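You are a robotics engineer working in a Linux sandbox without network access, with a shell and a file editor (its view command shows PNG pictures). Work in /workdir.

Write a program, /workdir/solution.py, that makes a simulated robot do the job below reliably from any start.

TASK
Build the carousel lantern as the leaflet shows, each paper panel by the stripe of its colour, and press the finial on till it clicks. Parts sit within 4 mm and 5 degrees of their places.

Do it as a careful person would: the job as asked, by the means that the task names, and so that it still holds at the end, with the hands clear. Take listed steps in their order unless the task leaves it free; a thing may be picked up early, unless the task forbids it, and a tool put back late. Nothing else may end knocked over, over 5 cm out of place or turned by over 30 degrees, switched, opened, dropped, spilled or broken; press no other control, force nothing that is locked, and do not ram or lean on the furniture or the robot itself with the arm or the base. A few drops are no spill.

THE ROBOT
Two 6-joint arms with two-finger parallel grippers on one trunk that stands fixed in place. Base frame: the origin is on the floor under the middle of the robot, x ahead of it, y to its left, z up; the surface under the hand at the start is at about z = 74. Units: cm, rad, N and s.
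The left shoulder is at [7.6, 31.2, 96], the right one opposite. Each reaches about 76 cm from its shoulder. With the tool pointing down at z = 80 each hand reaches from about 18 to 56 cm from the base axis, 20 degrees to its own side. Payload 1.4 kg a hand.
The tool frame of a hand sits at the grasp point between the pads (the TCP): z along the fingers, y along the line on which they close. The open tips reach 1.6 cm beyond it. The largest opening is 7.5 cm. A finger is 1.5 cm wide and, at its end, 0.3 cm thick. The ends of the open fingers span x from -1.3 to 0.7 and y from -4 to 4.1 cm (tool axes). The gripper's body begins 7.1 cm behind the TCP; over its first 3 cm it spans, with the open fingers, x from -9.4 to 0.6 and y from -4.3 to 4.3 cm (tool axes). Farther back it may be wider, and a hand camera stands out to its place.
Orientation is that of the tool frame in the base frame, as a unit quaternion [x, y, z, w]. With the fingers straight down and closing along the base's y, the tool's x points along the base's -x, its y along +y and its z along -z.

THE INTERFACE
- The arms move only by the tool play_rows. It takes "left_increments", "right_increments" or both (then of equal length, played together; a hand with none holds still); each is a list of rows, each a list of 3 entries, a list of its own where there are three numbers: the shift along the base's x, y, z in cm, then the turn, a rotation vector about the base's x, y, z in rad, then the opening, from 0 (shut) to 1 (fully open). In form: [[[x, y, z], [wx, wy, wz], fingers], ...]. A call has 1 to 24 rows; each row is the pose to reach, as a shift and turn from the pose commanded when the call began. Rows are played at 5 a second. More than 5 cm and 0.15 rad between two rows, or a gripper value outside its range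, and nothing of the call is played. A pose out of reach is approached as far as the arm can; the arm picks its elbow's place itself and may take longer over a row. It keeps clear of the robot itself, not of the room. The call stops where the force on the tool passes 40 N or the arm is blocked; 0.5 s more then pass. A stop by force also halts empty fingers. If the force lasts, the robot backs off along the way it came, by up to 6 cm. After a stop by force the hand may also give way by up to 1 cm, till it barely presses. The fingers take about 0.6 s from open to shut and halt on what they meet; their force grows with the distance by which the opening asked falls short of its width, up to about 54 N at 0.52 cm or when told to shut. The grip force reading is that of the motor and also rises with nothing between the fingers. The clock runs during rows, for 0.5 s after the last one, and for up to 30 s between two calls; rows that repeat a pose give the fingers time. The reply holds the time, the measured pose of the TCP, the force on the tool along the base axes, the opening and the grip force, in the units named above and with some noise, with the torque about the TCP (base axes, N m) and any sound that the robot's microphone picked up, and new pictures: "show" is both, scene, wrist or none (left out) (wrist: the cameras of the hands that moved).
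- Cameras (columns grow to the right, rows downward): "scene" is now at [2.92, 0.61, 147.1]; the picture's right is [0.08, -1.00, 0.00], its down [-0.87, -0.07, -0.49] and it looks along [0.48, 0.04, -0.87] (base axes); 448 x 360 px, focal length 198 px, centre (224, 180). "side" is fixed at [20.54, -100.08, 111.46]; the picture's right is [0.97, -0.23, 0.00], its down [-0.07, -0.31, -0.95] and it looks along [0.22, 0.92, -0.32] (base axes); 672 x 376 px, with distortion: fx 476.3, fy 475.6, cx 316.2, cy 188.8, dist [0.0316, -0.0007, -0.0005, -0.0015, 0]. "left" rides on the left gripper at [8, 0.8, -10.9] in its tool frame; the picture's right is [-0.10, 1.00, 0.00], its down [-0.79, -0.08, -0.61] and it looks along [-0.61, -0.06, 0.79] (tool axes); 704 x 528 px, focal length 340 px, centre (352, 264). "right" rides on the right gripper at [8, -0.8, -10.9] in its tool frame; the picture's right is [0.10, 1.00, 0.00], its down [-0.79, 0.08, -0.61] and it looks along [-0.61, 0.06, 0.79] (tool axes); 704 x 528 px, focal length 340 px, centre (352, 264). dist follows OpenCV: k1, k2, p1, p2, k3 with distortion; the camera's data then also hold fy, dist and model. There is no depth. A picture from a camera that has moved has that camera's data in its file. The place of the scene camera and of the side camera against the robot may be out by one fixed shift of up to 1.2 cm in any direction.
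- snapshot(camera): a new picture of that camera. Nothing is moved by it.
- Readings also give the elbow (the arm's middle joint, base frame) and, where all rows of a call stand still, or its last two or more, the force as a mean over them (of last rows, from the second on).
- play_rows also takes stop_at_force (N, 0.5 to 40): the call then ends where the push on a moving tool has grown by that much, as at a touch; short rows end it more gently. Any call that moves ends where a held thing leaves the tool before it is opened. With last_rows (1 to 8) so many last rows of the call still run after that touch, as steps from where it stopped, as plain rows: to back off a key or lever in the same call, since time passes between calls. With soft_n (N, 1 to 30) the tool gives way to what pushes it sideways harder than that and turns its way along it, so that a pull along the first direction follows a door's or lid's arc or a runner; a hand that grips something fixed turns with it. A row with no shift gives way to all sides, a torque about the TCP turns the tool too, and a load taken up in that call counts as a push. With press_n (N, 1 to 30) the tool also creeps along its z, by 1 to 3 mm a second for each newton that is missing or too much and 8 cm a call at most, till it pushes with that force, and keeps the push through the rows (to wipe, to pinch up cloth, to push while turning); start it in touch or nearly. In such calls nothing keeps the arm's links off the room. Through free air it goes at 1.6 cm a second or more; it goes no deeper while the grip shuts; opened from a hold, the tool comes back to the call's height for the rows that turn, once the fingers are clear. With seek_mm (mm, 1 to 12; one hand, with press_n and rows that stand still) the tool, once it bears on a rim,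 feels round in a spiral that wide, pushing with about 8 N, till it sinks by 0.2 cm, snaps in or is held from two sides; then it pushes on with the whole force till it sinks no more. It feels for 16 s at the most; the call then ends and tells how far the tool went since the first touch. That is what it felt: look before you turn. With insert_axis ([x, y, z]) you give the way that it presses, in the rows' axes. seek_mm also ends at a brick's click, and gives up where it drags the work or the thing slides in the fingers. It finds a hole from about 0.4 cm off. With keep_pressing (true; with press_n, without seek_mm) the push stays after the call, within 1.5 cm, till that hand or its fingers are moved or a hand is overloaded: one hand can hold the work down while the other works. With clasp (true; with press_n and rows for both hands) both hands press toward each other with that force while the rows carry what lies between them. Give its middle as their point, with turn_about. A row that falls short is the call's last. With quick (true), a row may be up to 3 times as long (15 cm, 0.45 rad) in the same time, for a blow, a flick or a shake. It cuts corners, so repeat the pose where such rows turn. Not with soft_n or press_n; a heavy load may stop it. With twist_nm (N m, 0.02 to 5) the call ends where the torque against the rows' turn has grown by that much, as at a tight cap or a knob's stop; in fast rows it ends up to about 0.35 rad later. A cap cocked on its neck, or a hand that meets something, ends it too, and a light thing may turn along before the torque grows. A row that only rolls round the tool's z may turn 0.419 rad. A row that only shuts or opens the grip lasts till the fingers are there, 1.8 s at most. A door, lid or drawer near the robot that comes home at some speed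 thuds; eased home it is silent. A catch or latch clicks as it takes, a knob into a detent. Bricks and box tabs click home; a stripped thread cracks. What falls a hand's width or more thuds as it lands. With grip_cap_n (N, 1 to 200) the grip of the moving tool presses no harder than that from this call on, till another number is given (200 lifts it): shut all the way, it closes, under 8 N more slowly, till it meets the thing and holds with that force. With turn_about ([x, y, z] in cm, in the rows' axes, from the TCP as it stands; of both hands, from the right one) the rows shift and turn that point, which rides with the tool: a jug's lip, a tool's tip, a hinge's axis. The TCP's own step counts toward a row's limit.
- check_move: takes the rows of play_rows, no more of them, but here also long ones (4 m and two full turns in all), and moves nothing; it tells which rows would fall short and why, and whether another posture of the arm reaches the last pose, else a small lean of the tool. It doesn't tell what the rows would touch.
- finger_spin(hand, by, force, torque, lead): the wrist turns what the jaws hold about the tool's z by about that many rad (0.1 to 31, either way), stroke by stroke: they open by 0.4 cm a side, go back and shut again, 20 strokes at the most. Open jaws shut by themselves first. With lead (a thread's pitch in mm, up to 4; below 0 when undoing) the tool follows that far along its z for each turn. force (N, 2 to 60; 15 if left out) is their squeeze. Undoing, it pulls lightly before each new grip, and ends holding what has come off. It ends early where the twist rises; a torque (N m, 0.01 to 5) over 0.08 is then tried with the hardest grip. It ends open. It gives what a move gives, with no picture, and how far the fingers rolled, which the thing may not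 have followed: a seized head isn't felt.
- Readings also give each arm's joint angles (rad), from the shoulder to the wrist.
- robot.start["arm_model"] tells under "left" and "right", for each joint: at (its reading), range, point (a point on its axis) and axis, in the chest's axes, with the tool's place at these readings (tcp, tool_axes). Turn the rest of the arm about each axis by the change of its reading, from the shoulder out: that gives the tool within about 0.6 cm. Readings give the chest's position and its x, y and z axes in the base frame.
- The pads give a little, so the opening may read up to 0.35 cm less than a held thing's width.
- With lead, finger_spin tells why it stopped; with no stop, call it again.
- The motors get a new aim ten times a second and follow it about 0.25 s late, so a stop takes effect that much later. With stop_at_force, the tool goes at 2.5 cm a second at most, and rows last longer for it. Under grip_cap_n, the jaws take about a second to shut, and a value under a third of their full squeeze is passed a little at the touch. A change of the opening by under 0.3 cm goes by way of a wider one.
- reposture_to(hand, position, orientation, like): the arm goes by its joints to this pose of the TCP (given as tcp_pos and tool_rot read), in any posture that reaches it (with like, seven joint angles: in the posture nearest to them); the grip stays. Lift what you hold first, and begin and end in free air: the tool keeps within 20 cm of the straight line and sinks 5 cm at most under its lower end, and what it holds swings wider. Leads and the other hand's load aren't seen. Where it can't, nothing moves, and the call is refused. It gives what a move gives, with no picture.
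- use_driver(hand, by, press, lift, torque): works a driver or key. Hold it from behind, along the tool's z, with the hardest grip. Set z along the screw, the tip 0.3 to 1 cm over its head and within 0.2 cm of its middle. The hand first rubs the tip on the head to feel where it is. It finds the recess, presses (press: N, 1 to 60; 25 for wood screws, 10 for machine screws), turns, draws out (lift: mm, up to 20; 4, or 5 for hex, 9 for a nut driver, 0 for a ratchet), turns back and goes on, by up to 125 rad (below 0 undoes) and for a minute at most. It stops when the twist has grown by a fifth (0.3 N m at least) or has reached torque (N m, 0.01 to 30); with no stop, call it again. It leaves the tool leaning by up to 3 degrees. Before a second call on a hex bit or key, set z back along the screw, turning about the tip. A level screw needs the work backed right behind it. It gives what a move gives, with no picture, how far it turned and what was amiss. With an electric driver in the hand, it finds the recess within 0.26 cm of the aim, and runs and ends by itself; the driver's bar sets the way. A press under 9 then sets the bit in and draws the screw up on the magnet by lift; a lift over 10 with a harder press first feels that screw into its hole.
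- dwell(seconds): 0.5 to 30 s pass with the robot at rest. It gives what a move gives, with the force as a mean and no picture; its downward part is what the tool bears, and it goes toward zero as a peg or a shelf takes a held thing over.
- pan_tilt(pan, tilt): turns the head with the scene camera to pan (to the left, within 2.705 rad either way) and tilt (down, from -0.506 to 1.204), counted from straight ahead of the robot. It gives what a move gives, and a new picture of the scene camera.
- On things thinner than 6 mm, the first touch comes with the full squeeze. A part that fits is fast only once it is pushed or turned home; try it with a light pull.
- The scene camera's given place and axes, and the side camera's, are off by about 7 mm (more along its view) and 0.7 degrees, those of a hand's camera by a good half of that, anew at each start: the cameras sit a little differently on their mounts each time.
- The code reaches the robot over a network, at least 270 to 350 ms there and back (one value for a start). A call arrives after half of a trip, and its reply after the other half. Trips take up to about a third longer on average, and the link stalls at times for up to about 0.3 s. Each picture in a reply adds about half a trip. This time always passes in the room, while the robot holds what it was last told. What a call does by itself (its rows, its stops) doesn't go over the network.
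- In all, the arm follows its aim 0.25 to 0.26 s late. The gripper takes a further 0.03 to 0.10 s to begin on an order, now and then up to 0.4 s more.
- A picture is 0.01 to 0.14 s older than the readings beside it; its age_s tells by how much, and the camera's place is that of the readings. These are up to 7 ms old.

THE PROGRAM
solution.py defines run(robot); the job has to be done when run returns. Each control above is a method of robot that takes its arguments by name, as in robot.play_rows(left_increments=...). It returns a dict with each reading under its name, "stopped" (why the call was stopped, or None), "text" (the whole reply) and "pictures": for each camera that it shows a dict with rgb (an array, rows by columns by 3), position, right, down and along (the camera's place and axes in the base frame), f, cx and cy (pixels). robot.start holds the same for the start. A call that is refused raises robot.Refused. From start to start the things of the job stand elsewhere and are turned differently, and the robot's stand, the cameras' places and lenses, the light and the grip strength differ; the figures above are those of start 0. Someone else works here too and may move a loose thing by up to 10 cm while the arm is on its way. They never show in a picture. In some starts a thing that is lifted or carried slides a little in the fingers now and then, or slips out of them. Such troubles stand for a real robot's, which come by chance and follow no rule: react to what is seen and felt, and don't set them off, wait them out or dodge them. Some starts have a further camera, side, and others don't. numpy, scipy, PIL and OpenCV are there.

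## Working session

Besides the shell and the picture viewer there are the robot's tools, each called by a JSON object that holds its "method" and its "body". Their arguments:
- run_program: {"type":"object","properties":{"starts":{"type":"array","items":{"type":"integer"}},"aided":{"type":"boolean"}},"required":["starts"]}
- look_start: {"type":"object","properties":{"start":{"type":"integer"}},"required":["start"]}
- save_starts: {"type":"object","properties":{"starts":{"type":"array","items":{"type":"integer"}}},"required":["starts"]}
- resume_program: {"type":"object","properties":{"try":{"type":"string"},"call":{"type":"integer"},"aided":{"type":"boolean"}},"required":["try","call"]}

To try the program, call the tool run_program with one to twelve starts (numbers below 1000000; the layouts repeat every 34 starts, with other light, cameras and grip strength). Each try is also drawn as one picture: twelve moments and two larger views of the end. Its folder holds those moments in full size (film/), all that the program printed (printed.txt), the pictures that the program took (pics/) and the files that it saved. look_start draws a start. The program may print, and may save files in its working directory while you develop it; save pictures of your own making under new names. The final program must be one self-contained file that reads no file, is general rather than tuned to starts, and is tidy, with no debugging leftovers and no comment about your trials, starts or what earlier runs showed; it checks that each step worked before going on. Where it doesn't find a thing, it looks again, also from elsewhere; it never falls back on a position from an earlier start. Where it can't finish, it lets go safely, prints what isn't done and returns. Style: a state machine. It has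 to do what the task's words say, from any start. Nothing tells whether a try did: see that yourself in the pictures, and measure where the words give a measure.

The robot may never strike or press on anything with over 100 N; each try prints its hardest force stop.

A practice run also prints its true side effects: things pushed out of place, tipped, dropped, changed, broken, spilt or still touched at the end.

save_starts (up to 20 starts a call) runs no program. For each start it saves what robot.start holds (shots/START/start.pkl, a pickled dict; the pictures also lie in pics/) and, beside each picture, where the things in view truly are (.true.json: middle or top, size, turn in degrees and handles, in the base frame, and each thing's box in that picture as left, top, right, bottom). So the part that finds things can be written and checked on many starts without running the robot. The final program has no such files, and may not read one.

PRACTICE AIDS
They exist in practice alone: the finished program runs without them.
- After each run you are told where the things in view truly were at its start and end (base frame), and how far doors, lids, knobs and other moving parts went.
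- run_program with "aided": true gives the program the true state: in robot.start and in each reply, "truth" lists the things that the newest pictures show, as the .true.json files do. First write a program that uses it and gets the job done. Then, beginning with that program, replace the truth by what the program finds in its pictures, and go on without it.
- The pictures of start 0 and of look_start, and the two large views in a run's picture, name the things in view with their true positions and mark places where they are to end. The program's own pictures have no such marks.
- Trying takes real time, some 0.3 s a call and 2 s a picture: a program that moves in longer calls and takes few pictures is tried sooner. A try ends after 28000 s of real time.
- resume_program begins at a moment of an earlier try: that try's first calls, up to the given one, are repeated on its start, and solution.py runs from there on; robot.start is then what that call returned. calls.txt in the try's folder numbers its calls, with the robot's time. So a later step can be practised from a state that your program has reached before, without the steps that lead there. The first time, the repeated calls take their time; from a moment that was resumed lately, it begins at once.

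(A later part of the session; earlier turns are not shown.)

```bash
cd /workdir && cat t19.py dry.py off.py off2.py viz.py tt.py; ls runs; cat src/explore_lib.py
```

```text
# survey test on old scene pictures + the 7 wrist views that followed
exec(open('off2.py').read());import tt
def truthxy(s,name): return [t for t in tt.things(s%34) if t['name']==name]
NM={'base':'lantern base','tea light 1':'tea light','tea light 2':'tea light','carousel':'carp carousel','top frame':'top frame','finial':'lotus finial','rack':'bamboo board','tray':'bamboo board'}
def report(kit,s):
    o=[]
    for t in [kit.table,kit.leaflet]+kit.loose():
        if not t.is_known(): o.append(t.name+':?');continue
        P=t.pose();c=truthxy(s,NM.get(t.name,''));e=min([np.linalg.norm(np.array(x['centre'][:2])-apply(P,[0,0,2*(t is kit.finial)])[:2]) for x in c],default=99)
        o.append('%s(%.1f,%.1f,%.1f y%.0f t%.0f)%s%s'%(t.name,*P[:3,3],np.degrees(yaw_of(P)),np.degrees(tilt_of(P)),' e%.1f'%e if e<20 else '','' if t.is_sure() else '~'))
    return ' '.join(o)
V=len(sys.argv)>1 and sys.argv[1]=='v'
if not V: log=lambda *a:None
for s in map(int,sys.argv[1+V:]):
    t0=time.time();run='012_%d'%s;rig=Rig(Stub(START0));kit=Kit(rig);ims=[]
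    if V: instrument(rig.robot) if False else None
    for n in range(1,9):
        d,data=oldpic(run,n);rig.robot.pic=data
        for a,x in zip(rig.arms,d['state']['arms']): a.note(x['read'],x['play']);a.opening=x['opening']
        if n==1:
            pic=rig.look_from_above()
            for t in [kit.table,kit.base,kit.rack,kit.leaflet,kit.tray,kit.carousel,kit.frame]: r=kit.discover(pic,t);log(t.name,r,getattr(pic,'last',0))
            print(s,'scene',report(kit,s),'%.0fs'%(time.time()-t0));ims.append(overlay(pic,[t for t in [kit.table,kit.leaflet]+kit.loose() if t.is_known()],2,(60,20,400,260),str(s),False))
        else:
            pic=rig.look(rig.arms[HANDS.index(d['cam'])])
            for t in kit.loose(): pic.last=0;r=kit.spot(pic,t);log(n,t.name,r,np.array(pic.last))
            if n in(5,8): ims.append(overlay(pic,[t for t in [kit.table,kit.leaflet]+kit.loose() if t.is_known()],1))
    kit.sort_panels(pic);print(s,'wrist',report(kit,s),[p.colour for p in kit.panels],'%.0fs'%(time.time()-t0),flush=True);tile(ims,'v/s%d.png'%s,2200)
# dry run with an ideal fake robot (pictures are blank)
import pickle,sys,os,json,numpy as np
g={};exec(compile(open('/workdir/solution.py').read(),'/workdir/solution.py','exec'),g)
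sys.path.insert(0,'/workdir');import tt
s=int(sys.argv[1]);st=pickle.load(open(f'shots/{s}/start.pkl','rb'));TH=tt.things(s)
os.makedirs('/tmp/dry',exist_ok=True);os.chdir('/tmp/dry');g['_LOG']=open('log.txt','w')
Rot=g['Rotation']
class R:
    start=st;Refused=ValueError
    def __init__(r): r.T={h:g['pose'](st[h+'_tcp_pos'],Rot.from_quat(st[h+'_tool_rot']).as_matrix()) for h in g['HANDS']};r.o=dict(left=7.5,right=7.5);r.t=0
    def rep(r):
        d=dict(st,text='',stopped=None,t=r.t)
        for h,T in r.T.items():
            q=g['inverse'](h,T);S=g['SIDE'][h]
            d.update({h+'_contact_force':[0,0,0],h+'_tcp_pos':T[:3,3],h+'_tool_rot':Rot.from_matrix(T[:3,:3]).as_quat(),h+'_joint angles':[-S*q[0],q[1],0,q[2],q[3],S*q[4]+np.pi/2,S*q[5]],h+'_opening':r.o[h]})
        return d
    def play_rows(r,**k):
        for h in r.T:
            rows=k.get(h+'_increments')
            if rows:
                C=r.T[h];P=C;assert len(rows)<=24
                for a,b,c in rows:
                    T=g['pose'](C[:3,3]+a,g['rot'](b)@C[:3,:3]);assert g['distance'](P,T)<=5 and g['angle'](P,T)<=.15,(g['distance'](P,T),g['angle'](P,T));P=T
                r.T[h]=T;r.o[h]=c*7.5 if c>0 else g['_W'][0];r.t+=.2*len(rows)+.85
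        return r.rep()
    def pan_tilt(r,**k): return r.rep()
    def reposture_to(r,**k): return r.rep()
    def snapshot(r,camera):
        p=dict(st['pictures'][camera])
        if camera!='scene':
            C=r.T[camera]@g['camera_mount'](camera);p.update(position=C[:3,3],right=C[:3,0],down=C[:3,1],along=C[:3,2],rgb=p['rgb']*0+90)
        r.t+=.5;return dict(pictures={camera:p},truth=TH,text='')
g['_W']=[1]
_t=g['Hands'].take
def take(s,arm,part,hold): g['_W'][0]=part.width;return _t(s,arm,part,hold)
g['Hands'].take=take
g['Picture'].locate=lambda *a,**k:None
g['Picture'].fit=lambda *a,**k:None
g['run'](R())
# offline helpers: load the modules, rebuild a logged state, overlay drawing
import pickle,json,glob,sys,time,os,zlib
os.chdir('/workdir')
MODS=[m for m in 'geom kin shapes world vision arm plan parts survey skills truth'.split() if os.path.exists(f'/workdir/src/{m}.py')]
for _m in MODS: exec(compile(open(f'/workdir/src/{_m}.py').read(),f'/workdir/src/{_m}.py','exec'))
exec(open('/workdir/src/debug.py').read().replace("open('log.txt','a')","sys.stdout"))
exec(open('/workdir/viz.py').read())
np.set_printoptions(precision=3,suppress=True,linewidth=170)
class Stub:
    def __init__(s,start): s.start=start
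    def snapshot(s,camera): return {'pictures':{camera:s.pic}}
START0=pickle.load(open('/workdir/shots/0/start.pkl','rb'))
def rundir(run): return run if '/' in run else glob.glob('/workdir/runs/*%s_start%s'%tuple(run.split('_')))[0]
def picfile(run,n,cam):
    ns=[int(l.split()[2]) for l in open(run+'/log.txt') if ' PIC ' in l and l.split()[3]==cam]
    fs=sorted(glob.glob(f'{run}/pics/*_{cam}.png'),key=lambda f:int(f.split('/')[-1].split('_')[0]))[1+(cam=='scene'):]
    return fs[ns.index(n)]
def reload(run,n):
    run=rundir(run);d=pickle.loads(zlib.decompress(open(f'{run}/p{n:03d}.pkl','rb').read()));st=d['state']
    rig=Rig(Stub(START0));w=rig.world;kit=Kit(rig)
    B={b.name:b for b in w.nodes if isinstance(b,Body)};B.update({a.hand:a for a in rig.arms})
    for name,par,loc,slot in st['bodies']:
        assert B[name].slots.start==slot;B[name].parent=B.get(par);B[name].local=loc
    for a,s in zip(rig.arms,st['arms']):
        for k,v in s.items(): setattr(a,k,v)
        a.held=B.get(s['held']);a.refresh()
    rig.robot.pic=dict(d['data'],rgb=d['rgb'] if d.get('rgb') is not None else cv2.imread(picfile(run,n,d['cam']))[:,:,::-1])
    pic=rig.look_from_above() if d['cam']=='scene' else rig.look(B[d['cam']])
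    w.covariance=np.zeros((STATE_SIZE,STATE_SIZE));k=len(st['P']);w.covariance[:k,:k]=st['P'];pic.truth=d['truth'];pic.kit=kit;return pic,B
# rebuild states logged by the OLD program with the NEW modules (by names)
exec(open('/workdir/off.py').read())
REN={'frame':'top frame','green':'green panel','red':'red panel','blue':'blue panel','yellow':'yellow panel'}
def oldpic(run,n,rig=None,keep=True):
    run=rundir(run);d=pickle.loads(zlib.decompress(open(f'{run}/p{n:03d}.pkl','rb').read()));st=d['state']
    rgb=d['rgb'] if d.get('rgb') is not None else cv2.imread(picfile(run,n,d['cam']))[:,:,::-1]
    return d,dict(d['data'],rgb=rgb)
def overlay(pic,bodies,sc=2,crop=None,text='',flip=True):
    im=cv2.resize((np.clip(pic.rgb[:,:,::-1],0,1)*255).astype(np.uint8),None,fx=sc,fy=sc,interpolation=cv2.INTER_CUBIC)
    U=[]
    for b in bodies:
        o=pic.outline(b,inv(pic.camera.pose())@b.pose())
        if len(o.uv)==0: continue
        o.match(.7);U.append(o.uv)
        for (u,v),m,s,w,st in zip((o.uv+.5)*sc,o.miss,o.sure,o.weight,o.step):
            c=(255,255,255) if w<.5*min(st,5) else (255,255,0) if abs(m)<.9 and s>.5 else (255,0,255)
            im[int(v):int(v)+(2 if sc>2 else 1),int(u):int(u)+2]=c
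    if isinstance(crop,str):
        if U: U=np.vstack(U);lo=np.maximum(U.min(0)-15,0).astype(int);hi=(U.max(0)+15).astype(int);crop=(*lo,*hi)
        else: crop=None
    if crop is not None: im=im[int(crop[1]*sc):int(crop[3]*sc),int(crop[0]*sc):int(crop[2]*sc)]
    if flip: im=im[::-1,::-1]
    im=np.ascontiguousarray(im);cv2.putText(im,text,(3,12),0,.45,(0,255,255),1)
    return im
def tile(ims,out='/workdir/v/a.png',W=1800):
    rows=[[]];w=0
    for i in ims:
        if i.size==0: continue
        if w+i.shape[1]>W and rows[-1]: rows.append([]);w=0
        rows[-1].append(i);w+=i.shape[1]
    R=[]
    for r in rows:
        H=max(i.shape[0] for i in r);R.append(np.hstack([cv2.copyMakeBorder(i,0,H-i.shape[0],0,2,0) for i in r]))
    W=max(r.shape[1] for r in R);cv2.imwrite(out,np.vstack([cv2.copyMakeBorder(r,0,2,0,W-r.shape[1],0) for r in R]))
def zoom(pic,P,half,sc,bodies=(),text=''):
    uv=pic.project(apply(inv(pic.camera.pose()),np.array(P)));hx,hy=(half,half) if np.isscalar(half) else half
    uv=np.clip(uv,0,pic.size);c=(max(int(uv[0]-hx),0),max(int(uv[1]-hy),0),int(uv[0]+hx),int(uv[1]+hy));return overlay(pic,bodies,sc,c,text,pic.camera.name!='scene camera')
import json,glob,pickle
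def things(s):
    out={}
    for c in ['scene','right','left','side']:
        try: d=json.load(open(f'shots/{s}/pics/000_{c}.true.json'))
        except: continue
        for t in d['things']:
            out[(t['name'],tuple(t['centre']))]=t
    return list(out.values())
if __name__=='__main__':
  for s in range(34):
    T=things(s)
    st=pickle.load(open(f'shots/{s}/start.pkl','rb'))
    def f(n): return ' '.join('(%.0f,%.0f,%.1f y%.0f t%d)'%(*t['centre'],t['yaw'],t['tilt']) for t in T if t['name']==n)
    print(s,'base',f('lantern base'),'board',f('bamboo board'),'tea',f('tea light'),'car',f('carp carousel'),'top',f('top frame'),'fin',f('lotus finial'), len(T))
  print(set(t['name'] for s in range(34) for t in things(s)))
003_start0
004_start0
005_start0
005_start10
005_start2
006_start0
007_start0
008_start0
008_start2
009_start0
010_start12
010_start16
010_start2
010_start20
010_start25
010_start3
011_start0
011_start12
011_start2
012_start0
012_start11
012_start12
012_start16
012_start20
012_start23
012_start25
012_start32
012_start33
012_start36
012_start7
012_start9
013_start16
013_start3

import pickle
np.set_printoptions(precision=2,suppress=True,linewidth=160)
def viewpose(h,P,d,az,el,beta,roll=0):
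    az,el,beta=map(math.radians,(az,el,beta))
    v=np.array([math.sin(el)*math.cos(az),math.sin(el)*math.sin(az),-math.cos(el)])
    R=down(az,el-beta,math.radians(roll))
    return pose(np.array(P)-d*v-R@camera_mount(h)[:3,3],R)
class Ex:
    def __init__(s, robot):
        s.r=robot; s.last=robot.start; s.cmd={h:s.meas(h) for h in ('left','right')}; s.grip={'left':1.0,'right':1.0}; s.n=0; s.log=[]; s.calls=[]
    def meas(s,h):
        return pose(s.last[h+'_tcp_pos'],Rotation.from_quat(s.last[h+'_tool_rot']).as_matrix())
    def play(s,h,Ts,hold=1,**kw):
        Ts=list(Ts)+[Ts[-1]]*hold
        for k in range(0,len(Ts),24):
            C=s.cmd[h]
            rows=[[list(T[:3,3]-C[:3,3]),list(rotvec(T[:3,:3]@C[:3,:3].T)),s.grip[h]] for T in Ts[k:k+24]]
            s.last=s.r.play_rows(**{h+'_increments':rows},**kw)
            s.cmd[h]=Ts[k:k+24][-1]
            s.calls.append(dict(h=h,Ts=Ts[k:k+24],read={k:v for k,v in s.last.items() if k not in('pictures','truth')}))
            extra=[l for l in s.last['text'].split('\n') if not l.startswith(('left_','right_','chest','head','t:','right joints','left joints'))]
            if len(extra)>1 or s.last['stopped']: print('NOTE',extra,s.last['stopped'])
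        M=s.meas(h)
        if 0: print(h,'cmd',s.cmd[h][:3,3],'err',M[:3,3]-s.cmd[h][:3,3],'qerr',1000*(joints_from_reading(h,s.last[h+'_joint angles'])-inverse(h,s.cmd[h])),'F',s.last[h+'_contact_force'],'t',s.last['t'],'op',s.last[h+'_opening'])
        return s.last
    def move(s,h,T,grip=None,step=3.0,hold=1,line=False,**kw):
        if grip is not None: s.grip[h]=grip
        q1=inverse(h,T)
        if joint_margin(q1)<0.01: print('UNREACHABLE',T[:3,3],q1); return None
        C=s.cmd[h]; q0=inverse(h,C)
        n=1
        while True:
            if line:
                d=T[:3,3]-C[:3,3]; w=rotvec(T[:3,:3]@C[:3,:3].T)
                Ts=[pose(C[:3,3]+d*i/n,rot(w*i/n)@C[:3,:3]) for i in range(n+1)]
            else: Ts=[forward(h,q0+(q1-q0)*i/n) for i in range(n+1)]
            if all(np.linalg.norm(a[:3,3]-b[:3,3])<=step and np.linalg.norm(rotvec(a[:3,:3]@b[:3,:3].T))<.14 for a,b in zip(Ts,Ts[1:])): break
            n+=1
        return s.play(h,Ts[1:],hold,**kw)
    def snap(s,c,tag=''):
        o=s.r.snapshot(camera=c)
        s.log.append(dict(tag=tag,cam=c,cmd=dict(s.cmd),call=len(s.calls),pic={k:v for k,v in o['pictures'][c].items() if k!='rgb'},read={k:v for k,v in s.last.items() if k!='pictures'},truth=o.get('truth')))
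        cv2.imwrite('x%03d.png'%s.n,o['pictures'][c]['rgb'][:,:,::-1]); s.n+=1
        s.save()
        return o
    def save(s): pickle.dump((s.log,s.calls),open('log.pkl','wb'))
    def view(s,h,P,d,az,el,beta,tag='',roll=0):
        if s.move(h,viewpose(h,P,d,az,el,beta,roll)) is not None: s.snap(h,tag)
```

View /workdir/start0/pics/000_scene.png

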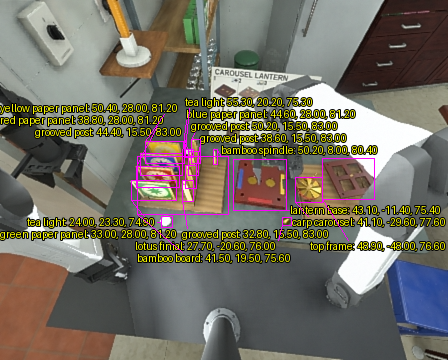

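```bash
cd /workdir && python tt.py; ls runs/012_start12 | head -20; sed -n 1,140p runs/012_start12/log.txt | cut -c1-200
```

```text
0 base (43,-11,75.4 y-94 t0) board (42,20,75.6 y-90 t0) tea (55,20,75.3 y-96 t17) (24,23,74.9 y148 t0) car (41,-30,77.6 y-97 t0) top (49,-48,76.6 y105 t0) fin (28,-21,76.0 y179 t0) 16
1 base (45,-6,75.4 y-109 t0) board (46,24,75.6 y-90 t0) tea (44,15,75.7 y-159 t0) (29,-10,74.9 y-17 t0) car (51,-28,79.9 y-85 t0) top (47,-49,76.6 y116 t0) fin (41,-31,76.8 y-107 t0) 16
2 base (42,-3,75.4 y87 t0) board (39,-34,77.3 y-87 t0) tea (32,16,75.7 y-178 t0) (25,42,74.9 y26 t0) car (43,-24,79.9 y-87 t0) top (43,-44,76.6 y24 t0) fin (31,-20,76.8 y-103 t0) 16
3 base (32,-2,75.4 y-97 t0) board (42,30,75.6 y-90 t0) tea (26,21,74.9 y74 t0) (54,8,74.9 y-52 t0) car (46,-24,79.9 y-94 t0) top (49,-40,76.6 y82 t0) fin (29,-28,76.8 y-28 t0) 16
4 base (46,-0,75.4 y84 t0) board (46,-35,77.3 y-84 t0) tea (43,18,75.7 y139 t0) (30,24,74.9 y36 t0) car (49,-24,79.9 y-84 t0) top (45,-49,76.3 y-154 t5) fin (34,-28,76.8 y170 t0) 16
5 base (49,-3,75.4 y-97 t0) board (46,30,75.6 y-90 t0) tea (30,48,74.9 y85 t0) (31,20,74.9 y162 t0) car (53,-24,79.9 y-93 t0) top (55,-47,76.5 y-32 t5) fin (31,-22,76.0 y147 t0) 16
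6 base (42,-4,75.4 y90 t0) board (46,24,75.6 y-90 t0) tea (32,22,74.9 y-57 t0) (72,18,74.9 y37 t0) car (54,-23,77.2 y-157 t7) top (47,-50,76.6 y-23 t5) fin (35,-26,76.8 y-35 t0) 16
7 base (46,-18,75.4 y-93 t0) board (46,14,75.6 y-90 t0) tea (29,17,74.9 y35 t0) (36,36,74.9 y-140 t0) car (43,-38,77.6 y7 t0) top (49,-59,76.6 y-31 t0) fin (30,-37,76.0 y-77 t0) 16
8 base (52,-10,75.4 y-88 t0) board (52,20,75.6 y-90 t0) tea (44,43,74.9 y114 t0) (34,-3,74.9 y118 t0) car (50,-34,77.6 y-29 t0) top (53,-55,76.6 y27 t5) fin (38,-18,76.0 y-40 t0) 16
9 base (36,-8,75.4 y164 t0) board (42,24,75.6 y-90 t0) tea (25,34,74.9 y56 t0) (29,28,75.7 y-178 t0) car (46,-29,79.9 y-94 t0) top (34,-50,76.6 y-123 t5) fin (31,-23,76.8 y-32 t0) 16
10 base (48,-10,75.4 y-88 t0) board (46,20,75.6 y-90 t0) tea (30,-15,74.9 y60 t0) (38,41,74.9 y47 t0) car (48,-33,79.9 y-91 t0) top (44,-54,76.6 y149 t0) fin (33,-22,76.0 y-114 t0) 16
11 base (43,-10,75.4 y-99 t0) board (40,-42,77.3 y-95 t0) tea (28,16,75.4 y176 t21) (57,20,74.9 y-56 t0) car (52,-34,77.6 y-95 t5) top (36,-53,76.6 y49 t5) fin (31,-34,76.8 y-18 t0) 16
12 base (40,-2,75.4 y93 t0) board (46,30,75.6 y-90 t0) tea (30,20,74.9 y89 t0) (31,31,74.9 y-29 t0) car (52,-23,79.9 y-86 t0) top (52,-42,76.6 y42 t0) fin (37,-27,76.8 y-175 t0) 16
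13 base (45,-3,75.4 y-103 t0) board (52,30,75.6 y-90 t0) tea (47,19,75.7 y81 t0) (66,4,74.9 y177 t0) car (56,-24,79.9 y-88 t0) top (51,-48,76.4 y29 t5) fin (47,-27,76.8 y-159 t0) 16
14 base (50,-2,75.4 y97 t0) board (47,30,75.6 y-94 t0) tea (61,36,75.6 y166 t27) (34,6,74.9 y-109 t0) car (49,-22,79.9 y-88 t0) top (52,-47,76.4 y28 t5) fin (35,-20,76.8 y-130 t0) 16
15 base (50,-6,75.4 y-89 t0) board (47,-39,77.3 y-91 t0) tea (32,-10,74.9 y-6 t0) (31,13,74.9 y-48 t0) car (56,-27,77.8 y-102 t6) top (46,-48,76.6 y174 t0) fin (39,-20,76.0 y-96 t0) 16
16 base (34,3,75.4 y88 t0) board (42,-28,77.3 y-90 t0) tea (26,18,74.9 y-171 t0) (25,30,74.9 y151 t0) car (51,-9,77.2 y-2 t6) top (37,-36,76.6 y98 t0) fin (33,-21,76.8 y-32 t0) 16
17 base (40,-12,75.4 y-166 t0) board (46,-42,77.3 y-89 t0) tea (56,-15,74.9 y-69 t0) (30,13,74.9 y-37 t0) car (50,-32,79.9 y-89 t0) top (38,-49,76.6 y-24 t0) fin (36,-31,76.8 y-111 t0) 16
18 base (49,-8,75.4 y-99 t0) board (45,-39,77.3 y-90 t0) tea (30,8,74.9 y-93 t0) (33,-15,74.9 y-178 t0) car (44,-28,77.6 y-28 t0) top (45,-50,76.6 y1 t0) fin (28,-26,75.4 y90 t90) 16
19 base (41,-14,75.4 y177 t0) board (46,20,75.6 y-78 t0) tea (33,17,75.4 y-146 t18) (64,15,74.9 y138 t0) car (50,-35,79.9 y-95 t0) top (49,-58,76.4 y7 t5) fin (35,-35,76.8 y-153 t0) 16
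20 base (44,-14,75.4 y-94 t0) board (42,-44,77.3 y-90 t0) tea (25,-18,74.9 y158 t0) (25,26,74.9 y104 t0) car (46,-33,79.9 y-90 t0) top (39,-54,76.6 y47 t0) fin (25,-30,76.0 y112 t0) 16
21 base (33,-2,75.4 y-70 t0) board (36,30,75.6 y-90 t0) tea (20,31,74.9 y-17 t0) (60,42,74.9 y102 t0) car (43,-23,79.9 y-90 t0) top (37,-49,76.2 y-157 t5) fin (21,-20,76.0 y112 t0) 16
22 base (49,-5,75.4 y-85 t0) board (44,-36,77.3 y-86 t0) tea (30,19,74.9 y161 t0) (74,38,74.9 y-114 t0) car (53,-24,77.8 y-14 t2) top (51,-50,76.3 y-97 t5) fin (44,-22,76.8 y-79 t0) 16
23 base (42,-0,75.4 y-81 t0) board (42,30,75.6 y-90 t0) tea (24,-12,74.9 y-176 t0) (26,21,74.9 y-111 t0) car (44,-23,79.9 y-85 t0) top (41,-46,76.5 y-118 t5) fin (30,-13,75.4 y-9 t90) 16
24 base (53,-17,75.4 y-106 t0) board (52,14,75.6 y-90 t0) tea (70,20,74.9 y-95 t0) (46,37,74.9 y123 t0) car (47,-42,77.6 y-168 t0) top (46,-62,76.5 y-144 t5) fin (38,-39,76.8 y-111 t0) 16
25 base (44,-8,75.4 y-84 t0) board (42,24,75.6 y-90 t0) tea (22,26,74.9 y-25 t0) (24,12,74.9 y-39 t0) car (44,-28,79.9 y-94 t0) top (37,-50,76.5 y52 t5) fin (34,-24,76.8 y-50 t0) 16
26 base (48,-4,75.4 y-92 t0) board (50,-34,77.3 y-90 t0) tea (36,13,74.9 y-127 t0) (71,28,74.9 y-5 t0) car (54,-23,79.9 y-90 t0) top (53,-47,76.5 y-40 t5) fin (43,-30,76.8 y-21 t0) 16
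27 base (33,-10,75.4 y-178 t0) board (42,20,75.6 y-90 t0) tea (32,40,74.9 y127 t0) (60,16,74.9 y176 t0) car (41,-32,77.8 y147 t3) top (49,-55,76.6 y174 t5) fin (26,-25,76.0 y-1 t0) 16
28 base (45,-12,75.4 y92 t0) board (46,20,75.6 y-93 t0) tea (33,27,75.6 y6 t27) (30,-20,74.9 y-39 t0) car (47,-32,79.9 y-80 t0) top (39,-52,76.6 y-163 t0) fin (32,-31,76.8 y-108 t0) 16
29 base (47,-16,75.4 y-96 t0) board (46,14,75.6 y-90 t0) tea (62,15,74.9 y-132 t0) (39,2,75.7 y-150 t0) car (51,-38,79.9 y-86 t0) top (50,-58,76.6 y2 t0) fin (31,-23,76.0 y-7 t0) 16
30 base (55,-3,75.4 y-100 t0) board (48,-34,77.3 y-96 t0) tea (36,-3,74.9 y-36 t0) (36,18,74.9 y-57 t0) car (53,-24,79.9 y-96 t0) top (44,-40,76.6 y77 t0) fin (44,-19,76.8 y-55 t0) 16
31 base (49,-7,75.4 y88 t0) board (47,-38,77.3 y-91 t0) tea (33,-2,74.9 y6 t0) (30,30,74.9 y-171 t0) car (52,-28,79.9 y-91 t0) top (53,-51,76.5 y-92 t5) fin (31,-18,76.0 y-120 t0) 16
32 base (42,-10,75.4 y-88 t0) board (42,20,75.6 y-90 t0) tea (37,9,75.7 y-102 t0) (25,28,74.9 y55 t0) car (43,-31,77.6 y136 t0) top (39,-51,76.6 y145 t0) fin (26,-21,76.0 y80 t0) 16
33 base (44,-6,75.4 y-81 t0) board (46,24,75.6 y-90 t0) tea (66,24,74.9 y-58 t0) (28,16,74.9 y146 t0) car (46,-26,77.8 y-40 t2) top (42,-45,76.6 y81 t0) fin (30,-31,76.0 y-146 t0) 16
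{'tea light', 'red paper panel', 'lotus finial', 'bamboo board', 'blue paper panel', 'top frame', 'yellow paper panel', 'grooved post', 'green paper panel', 'lantern base', 'carp carousel', 'bamboo spindle'}
calls.txt
film
film.png
log.txt
p001.pkl
p002.pkl
p003.pkl
p004.pkl
p005.pkl
p006.pkl
p007.pkl
p008.pkl
p009.pkl
p010.pkl
p011.pkl
p012.pkl
p013.pkl
p014.pkl
p015.pkl
p016.pkl
   9   PIC 1 scene call 4
   9 go left 3 gap 4.35 from 4.57
  16   PIC 2 left call 6
  16     see base 0.82 chi 0 len 1929 mm[6.2 -0.7 5.3] deg[2.3 -1.1 3.1]
  16 go left 2 gap 4.43 from 4.49
  20   PIC 3 left call 8
  20     see base 0.85 chi 1 len 2113 mm[0.6 -2.4 -2.6] deg[-0.2 0.0 -0.0]
  20 go left 2 gap 4.35 from 4.40
  24   PIC 4 left call 10
  24     see base 0.90 chi 1 len 1963 mm[1.7 2.2 1.3] deg[0.1 0.2 -0.2]
  24 rest left 2
  29 go right 2 gap 4.60 from 4.56
  34   PIC 5 right call 13
  34     see base 0.94 chi 0 len 1886 mm[5.1 3.1 -4.4] deg[0.4 -1.0 0.2]
  34 go right 2 gap 4.29 from 4.61
  37   PIC 6 right call 15
  37     see base 0.82 chi 0 len 2137 mm[2.4 0.5 -1.4] deg[0.1 -0.2 0.2]
  37 go right 2 gap 4.17 from 4.13
  42   PIC 7 right call 17
  42     see base 0.99 chi 0 len 1933 mm[-0.1 -2.0 0.6] deg[-0.2 -0.0 0.1]
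  42 rest right 2
  46 go left 2 gap 1.93 from 3.11
  50   PIC 8 left call 20
  50     see base 0.84 chi 1 len 916 mm[-0.2 -2.1 -3.5] deg[-0.5 -0.1 -0.1]
  50     see rack 0.87 chi 10 len 896 mm[1.1 -0.8 0.9] deg[0.3 -0.3 -0.2]
  50     see post 1 0.72 chi 2 len 510 mm[0.2 -0.2 -0.0] deg[-0.2 0.2 -0.4]
  50     see post 2 0.93 chi 1 len 394 mm[0.1 -0.0 -0.1] deg[-0.2 0.1 0.0]
  50     see post 3 0.91 chi 1 len 321 mm[-0.1 0.1 -0.2] deg[-0.2 -0.0 -0.3]
  50     see post 4 0.91 chi 1 len 103 mm[-0.1 0.2 -0.3] deg[-0.1 -0.1 0.1]
  50     see spindle 0.84 chi 1 len 52 mm[-0.2 -0.2 -0.2] deg[-0.1 0.0 -0.0]
  50     see rack 0.89 chi 8 len 956 mm[-0.1 -0.0 0.1] deg[0.1 -0.1 0.0]
  50 MODE 1
  50 ==== FETCH post 1 1.30 left cpu 6.71
  52 go left 3 gap 1.65 from 2.12
  56   PIC 9 left call 23
  56     see rack 0.90 chi 1 len 1366 mm[0.6 0.7 1.0] deg[-0.0 -0.1 0.2]
  56     see post 1 0.71 chi 2 len 517 mm[0.0 -0.0 -0.2] deg[0.1 0.0 0.0]
  59   PIC 10 left call 25
  59     see rack 0.89 chi 5 len 1398 mm[0.3 0.6 -0.5] deg[0.0 0.2 0.0]
  59     MISS post 1 0.47 chi 52 len 502 
  61     nudge [-0.  -0.   0.  20.3  9.9 -1.9] [-1.6  0.1  0.6 -0.  13.3 -2.8] [15. 31. 22. 21. 16. 12.]
  62     nudge [-0.  -0.  -0.  20.2 -7.   0. ] [ 1.6 -2.2 -1.7 11.1 -9.4 -1.2] [15.  31.  22.  33.6 16.  12. ]
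  64     nudge [-0.   0.   0.  11.5  5.4  0. ] [ 0.3 -0.5  0.5  2.9  5.3  0.1] [15.  31.  22.  33.6 13.2 12. ]
  65     nudge [-0.   0.  -0.   8.7 -0.   3. ] [-2.5 -0.4 -0.8  3.4 -0.3  5.8] [15.  31.  22.  33.6 13.3 12. ]
  65 set mm[-1.7 -0.4 -0.0] deg[-0.4 -0.5 0.1]
  67 grip post 1 1.73 51.30
  67   PIC 11 left call 31
  67     MISS post 1 0.51 chi 2 len 300 
  70   PIC 12 left call 33
  70     MISS post 1 0.34 chi 1 len 377 
  70 held mm[-2.2 -0.4 -0.2] deg[-0.4 -0.6 0.1]
  70 go left 2 gap 1.80 from 1.15
  74   PIC 13 left call 35
  74     see base 0.93 chi 1 len 1942 mm[0.8 0.6 0.9] deg[0.1 0.0 -0.1]
  74     MISS post 1 0.53 chi 0 len 303 
  74 go right 2 gap 2.69 from 3.25
  80   PIC 14 left call 37
  80     see base 0.92 chi 2 len 1939 mm[-0.0 -0.1 0.0] deg[0.0 0.0 0.0]
  80     see post 1 0.73 chi 1 len 382 mm[1.0 0.0 -0.9] deg[0.2 0.8 0.3]
  80   PIC 15 right call 38
  80     see base 0.56 chi 1 len 846 mm[0.7 1.1 -1.5] deg[0.1 -0.1 0.0]
  80     see post 1 0.86 chi 42 len 405 mm[-1.5 1.2 0.2] deg[-0.7 1.5 0.8]
  83   PIC 16 left call 40
  83     see base 0.98 chi 1 len 1944 mm[0.4 0.3 0.3] deg[0.0 0.0 -0.1]
  83     MISS post 1 0.51 chi 17 len 309 
  83   PIC 17 right call 41
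  83     see base 0.56 chi 1 len 827 mm[-0.0 -0.1 -0.1] deg[-0.0 0.0 -0.0]
  83     see post 1 0.84 chi 2 len 391 mm[-0.2 0.1 0.0] deg[-0.1 -0.0 0.3]
  83   lined [ 0.8 -1.6 -0.4] [ 0.2 -0.2 -0.3]
  86     nudge [ 0.  -0.   0.  -5.7 -0.   3.7] [ 2.   1.5 -1.2 -6.8 -0.1  2.8] [15.  31.  22.  21.  13.3  8.7]
  86   PIC 18 left call 43
  86     see base 0.98 chi 2 len 1957 mm[0.1 0.1 -0.2] deg[0.0 -0.0 -0.0]
  86     MISS post 1 0.56 chi 32 len 314 
  86   PIC 19 right call 44
  86     see base 0.57 chi 1 len 813 mm[-0.1 -0.1 -0.0] deg[-0.0 0.0 -0.0]
  86     see post 1 0.89 chi 3 len 401 mm[0.0 -0.2 -0.1] deg[0.0 -0.1 -0.0]
  86   lined [-0.7  0.6 -0.7] [ 0.5  0.  -0.3]
  91   PIC 20 left call 46
  91     see base 0.98 chi 0 len 1932 mm[-0.2 0.2 -0.3] deg[0.1 -0.0 0.0]
  91     see post 1 0.58 chi 15 len 312 mm[0.4 -1.3 0.6] deg[0.8 0.2 -0.5]
  91   PIC 21 right call 47
  91     see base 0.57 chi 1 len 804 mm[-0.2 0.0 -0.0] deg[-0.0 0.0 -0.0]
  91     see post 1 0.89 chi 3 len 368 mm[0.0 0.1 0.1] deg[0.0 -0.0 -0.0]
  91 >> c post 1 mm[0.9 -0.3 -1.9] deg[5.5 4.7 -0.2] byread [ 0.5  0.5 -3. ] F [-0.8  1.   2.6] lag [ -0.5  27.9   0.2 -17.1   9.1   0.9]
  97   PIC 22 left call 50
  97     see base 0.97 chi 3 len 1911 mm[0.4 -0.1 1.0] deg[0.0 -0.0 0.0]
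  97     see post 1 0.56 chi 24 len 319 mm[0.2 -0.0 -0.2] deg[0.0 -0.0 -0.2]
  97   PIC 23 right call 51
  97     see base 0.57 chi 1 len 823 mm[0.3 0.2 -0.2] deg[0.0 -0.0 -0.0]
  97     see post 1 0.87 chi 6 len 419 mm[-0.2 0.0 0.2] deg[0.0 0.1 0.0]
  97   lined [ 0.6 -0.8  3.6] [-0.4 -0.4  0.4]
 100     nudge [  0.  -10.1   0.    0.    1.6   9. ] [ -1.2 -18.2  -0.6  -0.3   0.1  16.8] [15.  31.  22.  33.6 13.3  9.8]
 101     nudge [ 0.  11.1  0.   0.   2.  -9.8] [  1.4  12.1   0.7   0.    0.1 -15.8] [15.  31.  22.  33.6 14.5 10.9]
 101   PIC 24 left call 54
 101     see base 0.92 chi 3 len 1997 mm[-0.1 0.6 0.8] deg[0.1 0.0 0.0]
 101     see post 1 0.56 chi 17 len 314 mm[0.1 0.0 -0.1] deg[0.0 -0.0 -0.1]
 101   PIC 25 right call 55
 101     see base 0.57 chi 3 len 838 mm[-0.1 0.1 -0.0] deg[-0.0 0.0 -0.0]
 101     see post 1 0.85 chi 6 len 434 mm[-0.1 0.1 0.2] deg[0.0 0.0 0.0]
 101   lined [ 0.4 -0.7  0.8] [-0.  -0.2  0.4]
 106   PIC 26 left call 57
 106     see base 0.94 chi 1 len 1830 mm[-0.1 -0.8 -0.8] deg[-0.2 -0.0 0.0]
 106     see post 1 0.62 chi 11 len 309 mm[0.1 -0.0 -0.1] deg[0.0 0.0 -0.0]
 106   PIC 27 right call 58
 106     see base 0.58 chi 8 len 828 mm[-0.3 -0.1 0.2] deg[-0.0 0.1 -0.0]
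 106     see post 1 0.89 chi 6 len 402 mm[-0.2 0.1 0.3] deg[0.0 0.0 0.0]
 106 >> b post 1 mm[-2.0 2.0 -0.6] deg[-2.7 -2.7 -0.5] byread [-1.7  2.9 -1.4] F [-3.6  3.1  3.4] lag [ -1.8  34.8  -1.  -18.2 -11.    1.5]
 112   PIC 28 left call 61
 112     see base 0.99 chi 0 len 1915 mm[0.1 -0.3 -0.0] deg[-0.0 -0.0 0.0]
 112     see post 1 0.56 chi 10 len 363 mm[0.1 -0.0 -0.0] deg[0.0 -0.0 -0.0]
 112   PIC 29 right call 62
 112     see base 0.57 chi 4 len 836 mm[-0.1 -0.0 0.1] deg[-0.0 0.0 -0.0]
 112     see post 1 0.85 chi 13 len 389 mm[-0.3 0.1 0.3] deg[0.0 0.1 0.0]
 112   lined [ 0.8 -1.2 -0. ] [-0.2 -0.1  0.1]
 114     nudge [-0.   0.  -0.  -5.   0.   4.2] [-2.1  0.9 -0.7 -0.6  1.   6.6] [15.  30.5 22.  20.3 16.1  7.2]
 114   PIC 30 left call 64
 114     see base 0.97 chi 5 len 1923 mm[0.2 0.0 0.2] deg[-0.0 0.0 -0.0]
 114     MISS post 1 0.50 chi 11 len 304 
 114   PIC 31 right call 65
 114     see base 0.56 chi 2 len 839 mm[-0.0 0.0 0.0] deg[-0.0 0.0 -0.0]
 114     see post 1 0.89 chi 29 len 384 mm[-0.2 0.6 1.1] deg[0.1 0.1 -0.1]
 114   lined [ 1.3 -2.  -1.1] [-0.2 -0.2 -0. ]
 117     nudge [-0.   6.8  0.  -7.6  0.   3.6] [-1.2  7.3  1.2 -6.3 -0.8  6.3] [15.  30.5 22.  23.1 16.1  7.2]
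 117   PIC 32 left call 67
 117     see base 0.96 chi 3 len 1925 mm[-0.2 0.3 0.6] deg[0.0 0.1 -0.0]
 117     MISS post 1 0.44 chi 7 len 279 
 117   PIC 33 right call 68
 117     see base 0.56 chi 10 len 839 mm[0.1 0.2 -0.3] deg[0.0 -0.0 -0.0]
 117     see post 1 0.86 chi 6 len 401 mm[-0.0 -0.2 -0.3] deg[-0.0 -0.0 0.0]
 117   lined [0.1 0.1 0.9] [-0.  -0.2 -0.3]
 121   PIC 34 left call 70
 121     see base 0.95 chi 1 len 1890 mm[0.2 -0.2 -1.0] deg[-0.1 -0.1 0.1]
 121     MISS post 1 0.44 chi 36 len 355 
 121   PIC 35 right call 71
 121     see base 0.58 chi 4 len 844 mm[-0.1 0.1 0.0] deg[-0.0 0.0 -0.0]
 121     see post 1 0.91 chi 3 len 383 mm[0.1 -0.1 -0.2] deg[-0.0 -0.0 -0.0]
 121 >> d post 1 mm[-1.6 1.9 -0.6] deg[3.4 3.2 0.2] byread [-1.9  2.  -1.2] F [-3.5  2.9  5.1] lag [ 0.5 31.4  4.6 -6.9 14.8  2. ]
 126   PIC 36 left call 74
 126     see base 0.97 chi 1 len 1926 mm[0.1 -0.1 0.3] deg[-0.0 0.1 -0.1]
 126     MISS post 1 0.54 chi 13 len 289 
```

```bash
cd /workdir && for r in 12 16 25 32 20 23 9 0 36 11 7 33; do echo "== $r"; grep -E '>>|MODE|heard|Trouble|END|NOTE' runs/012_start$r/log.txt | cut -c1-118 | awk '{printf "%s\n",$0}' | grep -vE 'NOTE' | awk '/>>/{printf "%s:%s%s|",$3,$4,($0 ~ /mm\[/ ? substr($0,index($0,"mm[")+2,index($0,"] deg")-index($0,"mm[")-1) : "")} !/>>/{print}' ; echo; done
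```

```text
== 12
  50 MODE 1
c:post[0.9 -0.3 -1.9]|b:post[-2.0 2.0 -0.6]|d:post[-1.6 1.9 -0.6]|f:post[-1.7 1.3 -0.4]|a:post[0.1 0.5 -5.1]|h:post[0.1 0.2 -6.0]|e:post[0.3 -0.0 -5.0]|c:post[-1.6 2.2 -0.6]|b:post[0.3 -0.2 -3.8]|d:post[-0.2 0.6 -5.4]|f:post[-0.3 0.6 -8.2]|a:post[0.1 0.1 -6.2]|h:post[-1.4 1.0 -0.9]|e:post[0.5 -0.4 -5.5]|c:post[-0.1 0.9 -5.8]|b:post[0.4 -0.2 -4.5]|d:post[-2.0 1.7 -1.0]|f:post[-0.2 0.9 -8.7]|a:post[0.1 0.0 -5.2]|h:post[0.3 0.1 -5.3]|e:post[0.4 -0.0 -5.9]|c:post[-0.2 0.7 -7.8]|seat:post[0.5 -0.0 -19.2]|DONE:post[0.5 -0.2 -0.1]| 412 END cpu 32.68

== 16
  50 MODE 1
c:post[-2.7 1.5 -0.4]|b:post[-2.3 2.6 -0.1]|d:post[0.0 0.0 -3.1]|f:post[-2.4 2.7 -0.4]|a:post[-0.1 1.5 -0.1]|h:post[-2.9 2.0 -0.3]|e:post[0.8 -0.3 -5.0]|c:post[0.1 0.7 -4.0]|b:post[0.8 -0.1 -4.3]|d:post[-2.5 3.7 -0.2]|f:post[-3.6 2.8 0.1]|a:post[0.3 -0.3 -3.7]|h:post[-1.7 0.5 -0.2]|e:post[0.9 -0.3 -4.0]|c:post[-0.4 0.5 -4.6]|b:post[-2.2 3.1 0.2]|d:post[0.1 0.3 -3.0]|f:post[-1.9 3.4 -0.3]|a:post[0.5 -0.2 -3.2]|h:post[-2.2 1.9 -0.7]|e:post[0.6 -0.0 -4.7]|c:post[-0.2 0.5 -4.9]|seat:post[0.7 -0.1 -19.6]|DONE:post[0.1 -0.5 0.4]| 605 END cpu 40.80

== 25
  67 MODE 1
c:post[-1.1 0.4 3.8]|b:post[0.2 1.1 -3.4]|d:post[-3.2 4.1 -2.6]|f:post[-1.1 0.3 5.0]|a:post[-0.1 0.5 -11.2]|h:post[0.3 0.2 -10.9]|e:post[0.4 -0.1 -11.4]|c:post[-1.9 4.5 4.5]|b:post[0.7 0.0 -10.3]|d:post[-1.7 3.5 -0.6]|f:post[-4.0 2.6 -0.0]|a:post[-0.1 -0.1 -7.7]|h:post[0.1 0.0 -8.8]|e:post[3.0 -2.7 -0.3]|c:post[-0.9 1.8 0.9]|b:post[0.0 -0.5 -10.1]|d:post[-2.2 3.0 -0.6]|f:post[-0.9 1.0 3.0]|a:post[-0.2 0.3 -10.6]|h:post[0.1 0.1 -8.4]|e:post[0.5 -0.3 -11.5]|c:post[-2.6 3.0 0.3]|b:post[0.4 0.0 -6.2]|seat:post[0.7 0.1 -19.2]|DONE:post[0.4 0.1 -0.6]| 683 END cpu 45.85

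== 32
  61 MODE 1
c:post[-1.7 2.0 -0.5]|b:post[0.5 0.0 -4.4]|d:post[-1.7 2.1 -0.4]|f:post[-1.8 1.5 -0.5]|a:post[0.2 0.3 -3.9]|h:post[0.4 -0.1 -5.2]|e:post[0.3 -0.4 -4.7]|c:post[0.1 0.7 -4.3]|b:post[0.3 0.0 -4.0]|d:post[0.2 0.3 -3.3]|f:post[-1.4 3.3 -0.4]|a:post[0.2 -0.0 -3.3]|h:post[0.4 0.1 -5.5]|e:post[0.4 -0.0 -4.9]|c:post[-2.4 2.5 -0.4]|b:post[0.5 -0.5 -4.6]|d:post[0.7 0.1 -2.6]|f:post[-2.6 2.1 -0.5]|a:post[0.1 0.2 -5.7]|h:post[0.3 0.1 -4.3]|e:post[0.4 -0.0 -6.0]|c:post[0.2 0.8 -4.2]|seat:post[0.6 0.2 -19.5]|DONE:post[0.4 -0.1 -0.1]| 517 END cpu 43.50

== 20
  61 MODE 2
    raise Trouble("the place of the %s is out of reach" % arm.held.name)
<run_path>.Trouble: the place of the spindle is out of reach
  88 END cpu 12.20

== 23
  56 MODE 2
c:spindle[0.2 0.5 -4.5]|b:spindle[1.3 -1.8 1.7]|g:spindle[-0.8 -1.4 1.7]|d:spindle[0.2 0.2 2.0]|h:spindle[0.0 -2.7 2.0]|a:spindle[0.1 -0.2 2.0]|c:spindle[0.5 0.3 1.8]|b:spindle[0.2 -2.8 2.0]|g:spindle[-1.1 -1.1 1.7]|d:spindle[-0.1 0.5 2.0]|h:spindle[-0.2 -2.8 2.0]|a:spindle[0.5 -0.5 2.0]|c:spindle[0.4 -0.1 1.9]|b:spindle[0.4 -3.2 2.1]|f:spindle[0.8 0.6 1.6]|c:spindle[1.8 0.1 -6.4]|seat:spindle[2.1 -0.5 -16.8]|DONE:spindle[0.6 -0.4 0.3]|u:carousel[-1.3 -0.5 -6.1]|seat:carousel[0.9 1.3 -14.7]|DONE:carousel[-0.0 0.2 0.5]| 434 END cpu 37.42

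== 9
  59 MODE 2
c:spindle[-0.4 -0.6 -4.0]|b:spindle[-0.9 0.2 -2.5]|g:spindle[-0.7 1.0 -1.1]|d:spindle[-0.6 -0.5 -6.0]|h:spindle[-0.7 0.0 -4.5]|a:spindle[-0.9 -0.3 -5.9]|c:spindle[-0.9 -0.6 -4.8]|b:spindle[0.0 1.1 -2.0]|g:spindle[-0.6 -0.3 -4.2]|d:spindle[-0.2 -1.7 -0.9]|h:spindle[0.0 0.1 -3.7]|a:spindle[-0.6 -0.5 -5.3]|c:spindle[-1.4 -1.4 -1.0]|b:spindle[-0.7 0.3 -5.4]|seat:spindle[-0.1 0.3 -19.5]|DONE:spindle[0.1 0.1 1.2]|u:carousel[0.6 -0.8 -3.0]|seat:carousel[-0.2 0.9 -15.1]|DONE:carousel[0.2 -0.2 0.1]| 368 END cpu 34.05

== 0
  64 MODE 3
c:post[-0.9 0.7 6.1]|b:post[0.6 -0.1 -10.3]|seat:post[0.2 0.2 -19.5]|DONE:post[0.2 0.1 -0.0]|c:post[-1.3 2.9 -0.7]|b:post[0.4 -0.4 -6.3]|seat:post[0.5 -0.5 -19.5]|DONE:post[0.3 -0.2 0.4]|x:red[-3.4 -1.0 -11.9]|u:red[-0.8 -0.5 -7.9]|x:red[-1.9 1.6 0.5]|u:red[0.4 -0.5 -7.7]|x:red[-5.5 3.3 1.2]|x:red[-2.8 -0.7 -9.5]|down:red[2.3 -0.8 -45.1]|down:red[0.2 -2.3 -80.6]|down:red[-1.0 -2.9 -115.6]|seat:red[-3.2 -2.1 -120.8]|DONE:red[1.2 9.2 12.7]| 533 END cpu 42.42

== 36
  56 MODE 3
c:post[-0.5 0.7 -5.0]|seat:post[0.1 0.0 -20.2]|DONE:post[-0.0 -0.0 0.2]|c:post[1.2 0.6 -6.3]|seat:post[0.2 -0.4 -23.3]|DONE:post[0.2 -0.2 -0.1]|x:green[0.6 -1.0 -5.4]|u:green[-0.5 0.2 -3.4]|x:green[-1.8 2.4 0.6]|u:green[0.0 -0.6 -4.9]|x:green[0.5 -0.5 -7.9]|x:green[0.4 -0.5 -7.4]|down:green[0.7 -1.2 -38.8]|down:green[0.3 -0.3 -69.2]|down:green[-0.1 0.1 -99.5]|seat:green[0.0 0.0 -129.5]|DONE:green[-1.1 0.7 0.2]| 419 END cpu 35.77

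== 11
  63 MODE 3
c:post[-1.9 2.1 -0.8]|b:post[0.9 -0.1 -4.8]|seat:post[0.7 -0.3 -19.7]|DONE:post[0.3 -0.3 -0.1]|c:post[-3.1 2.7 -1.2]|b:post[1.3 -0.1 -5.1]|seat:post[1.4 -0.4 -19.6]|DONE:post[1.1 -0.1 0.0]|x:red[-0.8 -0.4 -7.9]|u:red[-0.8 -0.5 -5.4]|x:red[-0.9 0.4 -7.2]|u:red[0.4 0.7 -0.2]|x:red[-3.7 2.6 0.8]|x:red[1.5 -0.9 -7.8]|down:red[-0.6 -0.8 -42.1]|down:red[-2.7 0.4 -75.6]|down:red[-0.3 0.2 -108.6]|seat:red[-1.8 -0.1 -130.2]|DONE:red[-1.0 0.0 -1.1]| 436 END cpu 43.75

== 7
  64 MODE 4
u:finial[-1.7 -0.4 -4.3]|seat:finial[-1.3 -0.3 -7.5]|press4:finial[-1.3 -0.4 -7.6]| 106 heard  True
press8:finial[-1.4 -0.4 -7.6]| 108 heard  True
press12:finial[-1.4 -0.4 -7.6]| 110 heard  True
press17:finial[-1.6 -0.4 -7.5]| 112 heard  True
press23:finial[-1.8 -0.5 -7.5]| 114 heard  True
press30:finial[-1.8 -0.5 -8.7]| 116 heard  False
DONE:finial[-1.6 -0.5 1.7]| 135 END cpu 14.99

== 33
  55 MODE 4
u:finial[-0.1 -0.2 -2.7]|a:finial[0.2 0.2 -6.1]|seat:finial[0.5 0.2 -9.5]|press4:finial[0.2 0.1 -9.5]| 123 heard  True
press8:finial[0.1 0.0 -9.5]| 126 heard  True
press12:finial[0.1 0.0 -9.5]| 128 heard  True
press17:finial[0.1 0.0 -9.6]| 131 heard  True
press23:finial[0.1 0.0 -9.6]| 134 heard  True
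press30:finial[0.2 0.1 -9.7]| 137 heard  True
press38:finial[4.4 4.5 -1.9]| 139 heard  False
DONE:finial[0.8 0.2 0.5]| 164 END cpu 16.15
```

```bash
cd /workdir && grep -h NOTE runs/012_start*/log.txt | cut -c1-330 | sed -E 's/^ *[0-9]+ NOTE call [0-9]+ //' | sort | uniq -c | sort -rn | head -30; grep -h -B3 -A12 'press4' runs/012_start7/log.txt | cut -c1-220 | grep -E '>>|heard|NOTE'
```

```text
      9 play_rows ['stops so far: 1, the hardest at 40 N'] None
      8 play_rows ['stops so far: 1'] None
      2 play_rows ['left hand out of reach, approached as far as the arm can: row 3 (row 3: the arm would meet the other arm; short by 0.4 cm and 0.017 rad)'] None
      2 play_rows ['left hand out of reach, approached as far as the arm can: row 2 (row 2: the arm would meet the other arm; short by 0.3 cm and 0.017 rad)'] None
      2 play_rows ['heard: snap'] None
      1 reposture_to ['stops so far: 1, the hardest at 40 N'] None
      1 reposture_to ['stops so far: 1'] None
      1 play_rows ['stops so far: 1, the hardest at 40 N', 'stopped in row 3 (right hand): the force on the tool passed its limit at 40 N (the readings are from after the stop); the commanded pose is now the measured one'] stopped in row 3 (right hand): the force on the tool passed its limit at 40 N (the readings are f
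      1 play_rows ['stops so far: 1', 'stopped in row 3 (right hand): the arm was blocked; the commanded pose is now the measured one'] stopped in row 3 (right hand): the arm was blocked; the commanded pose is now the measured one
      1 play_rows ['left hand out of reach, approached as far as the arm can: row 6 (row 6: the arm would meet the other arm; short by 0.4 cm and 0.017 rad)'] None
      1 play_rows ['left hand out of reach, approached as far as the arm can: row 5 (row 5: the arm would meet the other arm; short by 0.6 cm and 0.035 rad)'] None
      1 play_rows ['left hand out of reach, approached as far as the arm can: row 5 (row 5: the arm would meet the other arm; short by 0.4 cm and 0.017 rad)'] None
      1 play_rows ['left hand out of reach, approached as far as the arm can: row 4 (row 4: the arm would meet the other arm; short by 0.5 cm and 0.035 rad)'] None
      1 play_rows ['left hand out of reach, approached as far as the arm can: row 4 (row 4: the arm would meet the other arm; short by 0.4 cm and 0.0 rad)'] None
      1 play_rows ['left hand out of reach, approached as far as the arm can: row 2 (row 2: the arm would meet the other arm; short by 2.3 cm and 0.07 rad)'] None
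      1 play_rows ['left hand out of reach, approached as far as the arm can: row 2 (row 2: the arm would meet the other arm; short by 1.1 cm and 0.052 rad)'] None
      1 play_rows ['left hand out of reach, approached as far as the arm can: row 2 (row 2: the arm would meet the other arm; short by 0.6 cm and 0.017 rad)'] None
      1 play_rows ['left hand out of reach, approached as far as the arm can: row 2 (row 2: the arm would meet the other arm; short by 0.5 cm and 0.0 rad)'] None
      1 play_rows ['left hand out of reach, approached as far as the arm can: row 2 (row 2: the arm would meet the other arm; short by 0.4 cm and 0.017 rad)'] None
      1 play_rows ['left hand out of reach, approached as far as the arm can: row 2 (row 2: the arm would meet the other arm; short by 0.3 cm and 0.0 rad)'] None
      1 play_rows ['left hand out of reach, approached as far as the arm can: row 1 (row 1: the arm would meet the other arm; short by 0.5 cm and 0.017 rad)'] None
      1 play_rows ['left hand out of reach, approached as far as the arm can: row 1 (row 1: the arm would meet the other arm; short by 0.4 cm and 0.017 rad)'] None
      1 play_rows ['left hand out of reach, approached as far as the arm can: row 1 (row 1: the arm would meet the other arm; short by 0.3 cm and 0.017 rad)'] None
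 106 >> press4 finial mm[-1.3 -0.4 -7.6] deg[0.1 0.0 -0.3] byread [-2.2 -0.5 -9.1] F [-1.  -0.5  6. ] lag [ 1.  49.8 13.3 14.7  0.1  1.1]
 106 heard  True
 108 >> press8 finial mm[-1.4 -0.4 -7.6] deg[0.1 -0.2 -0.3] byread [-1.4 -0.3 -7.6] F [ 0.4 -0.1 12.2] lag [ 0.3 70.2 38.5  8.6  2.2 -0.4]
 108 heard  True
 110 >> press12 finial mm[-1.4 -0.4 -7.6] deg[0.1 -0.2 -0.3] byread [-1.6 -0.4 -7.9] F [ 4.2 -2.1 17.2] lag [ 0.3 94.5 52.7 12.7  5.1 -0.7]
 110 heard  True
```

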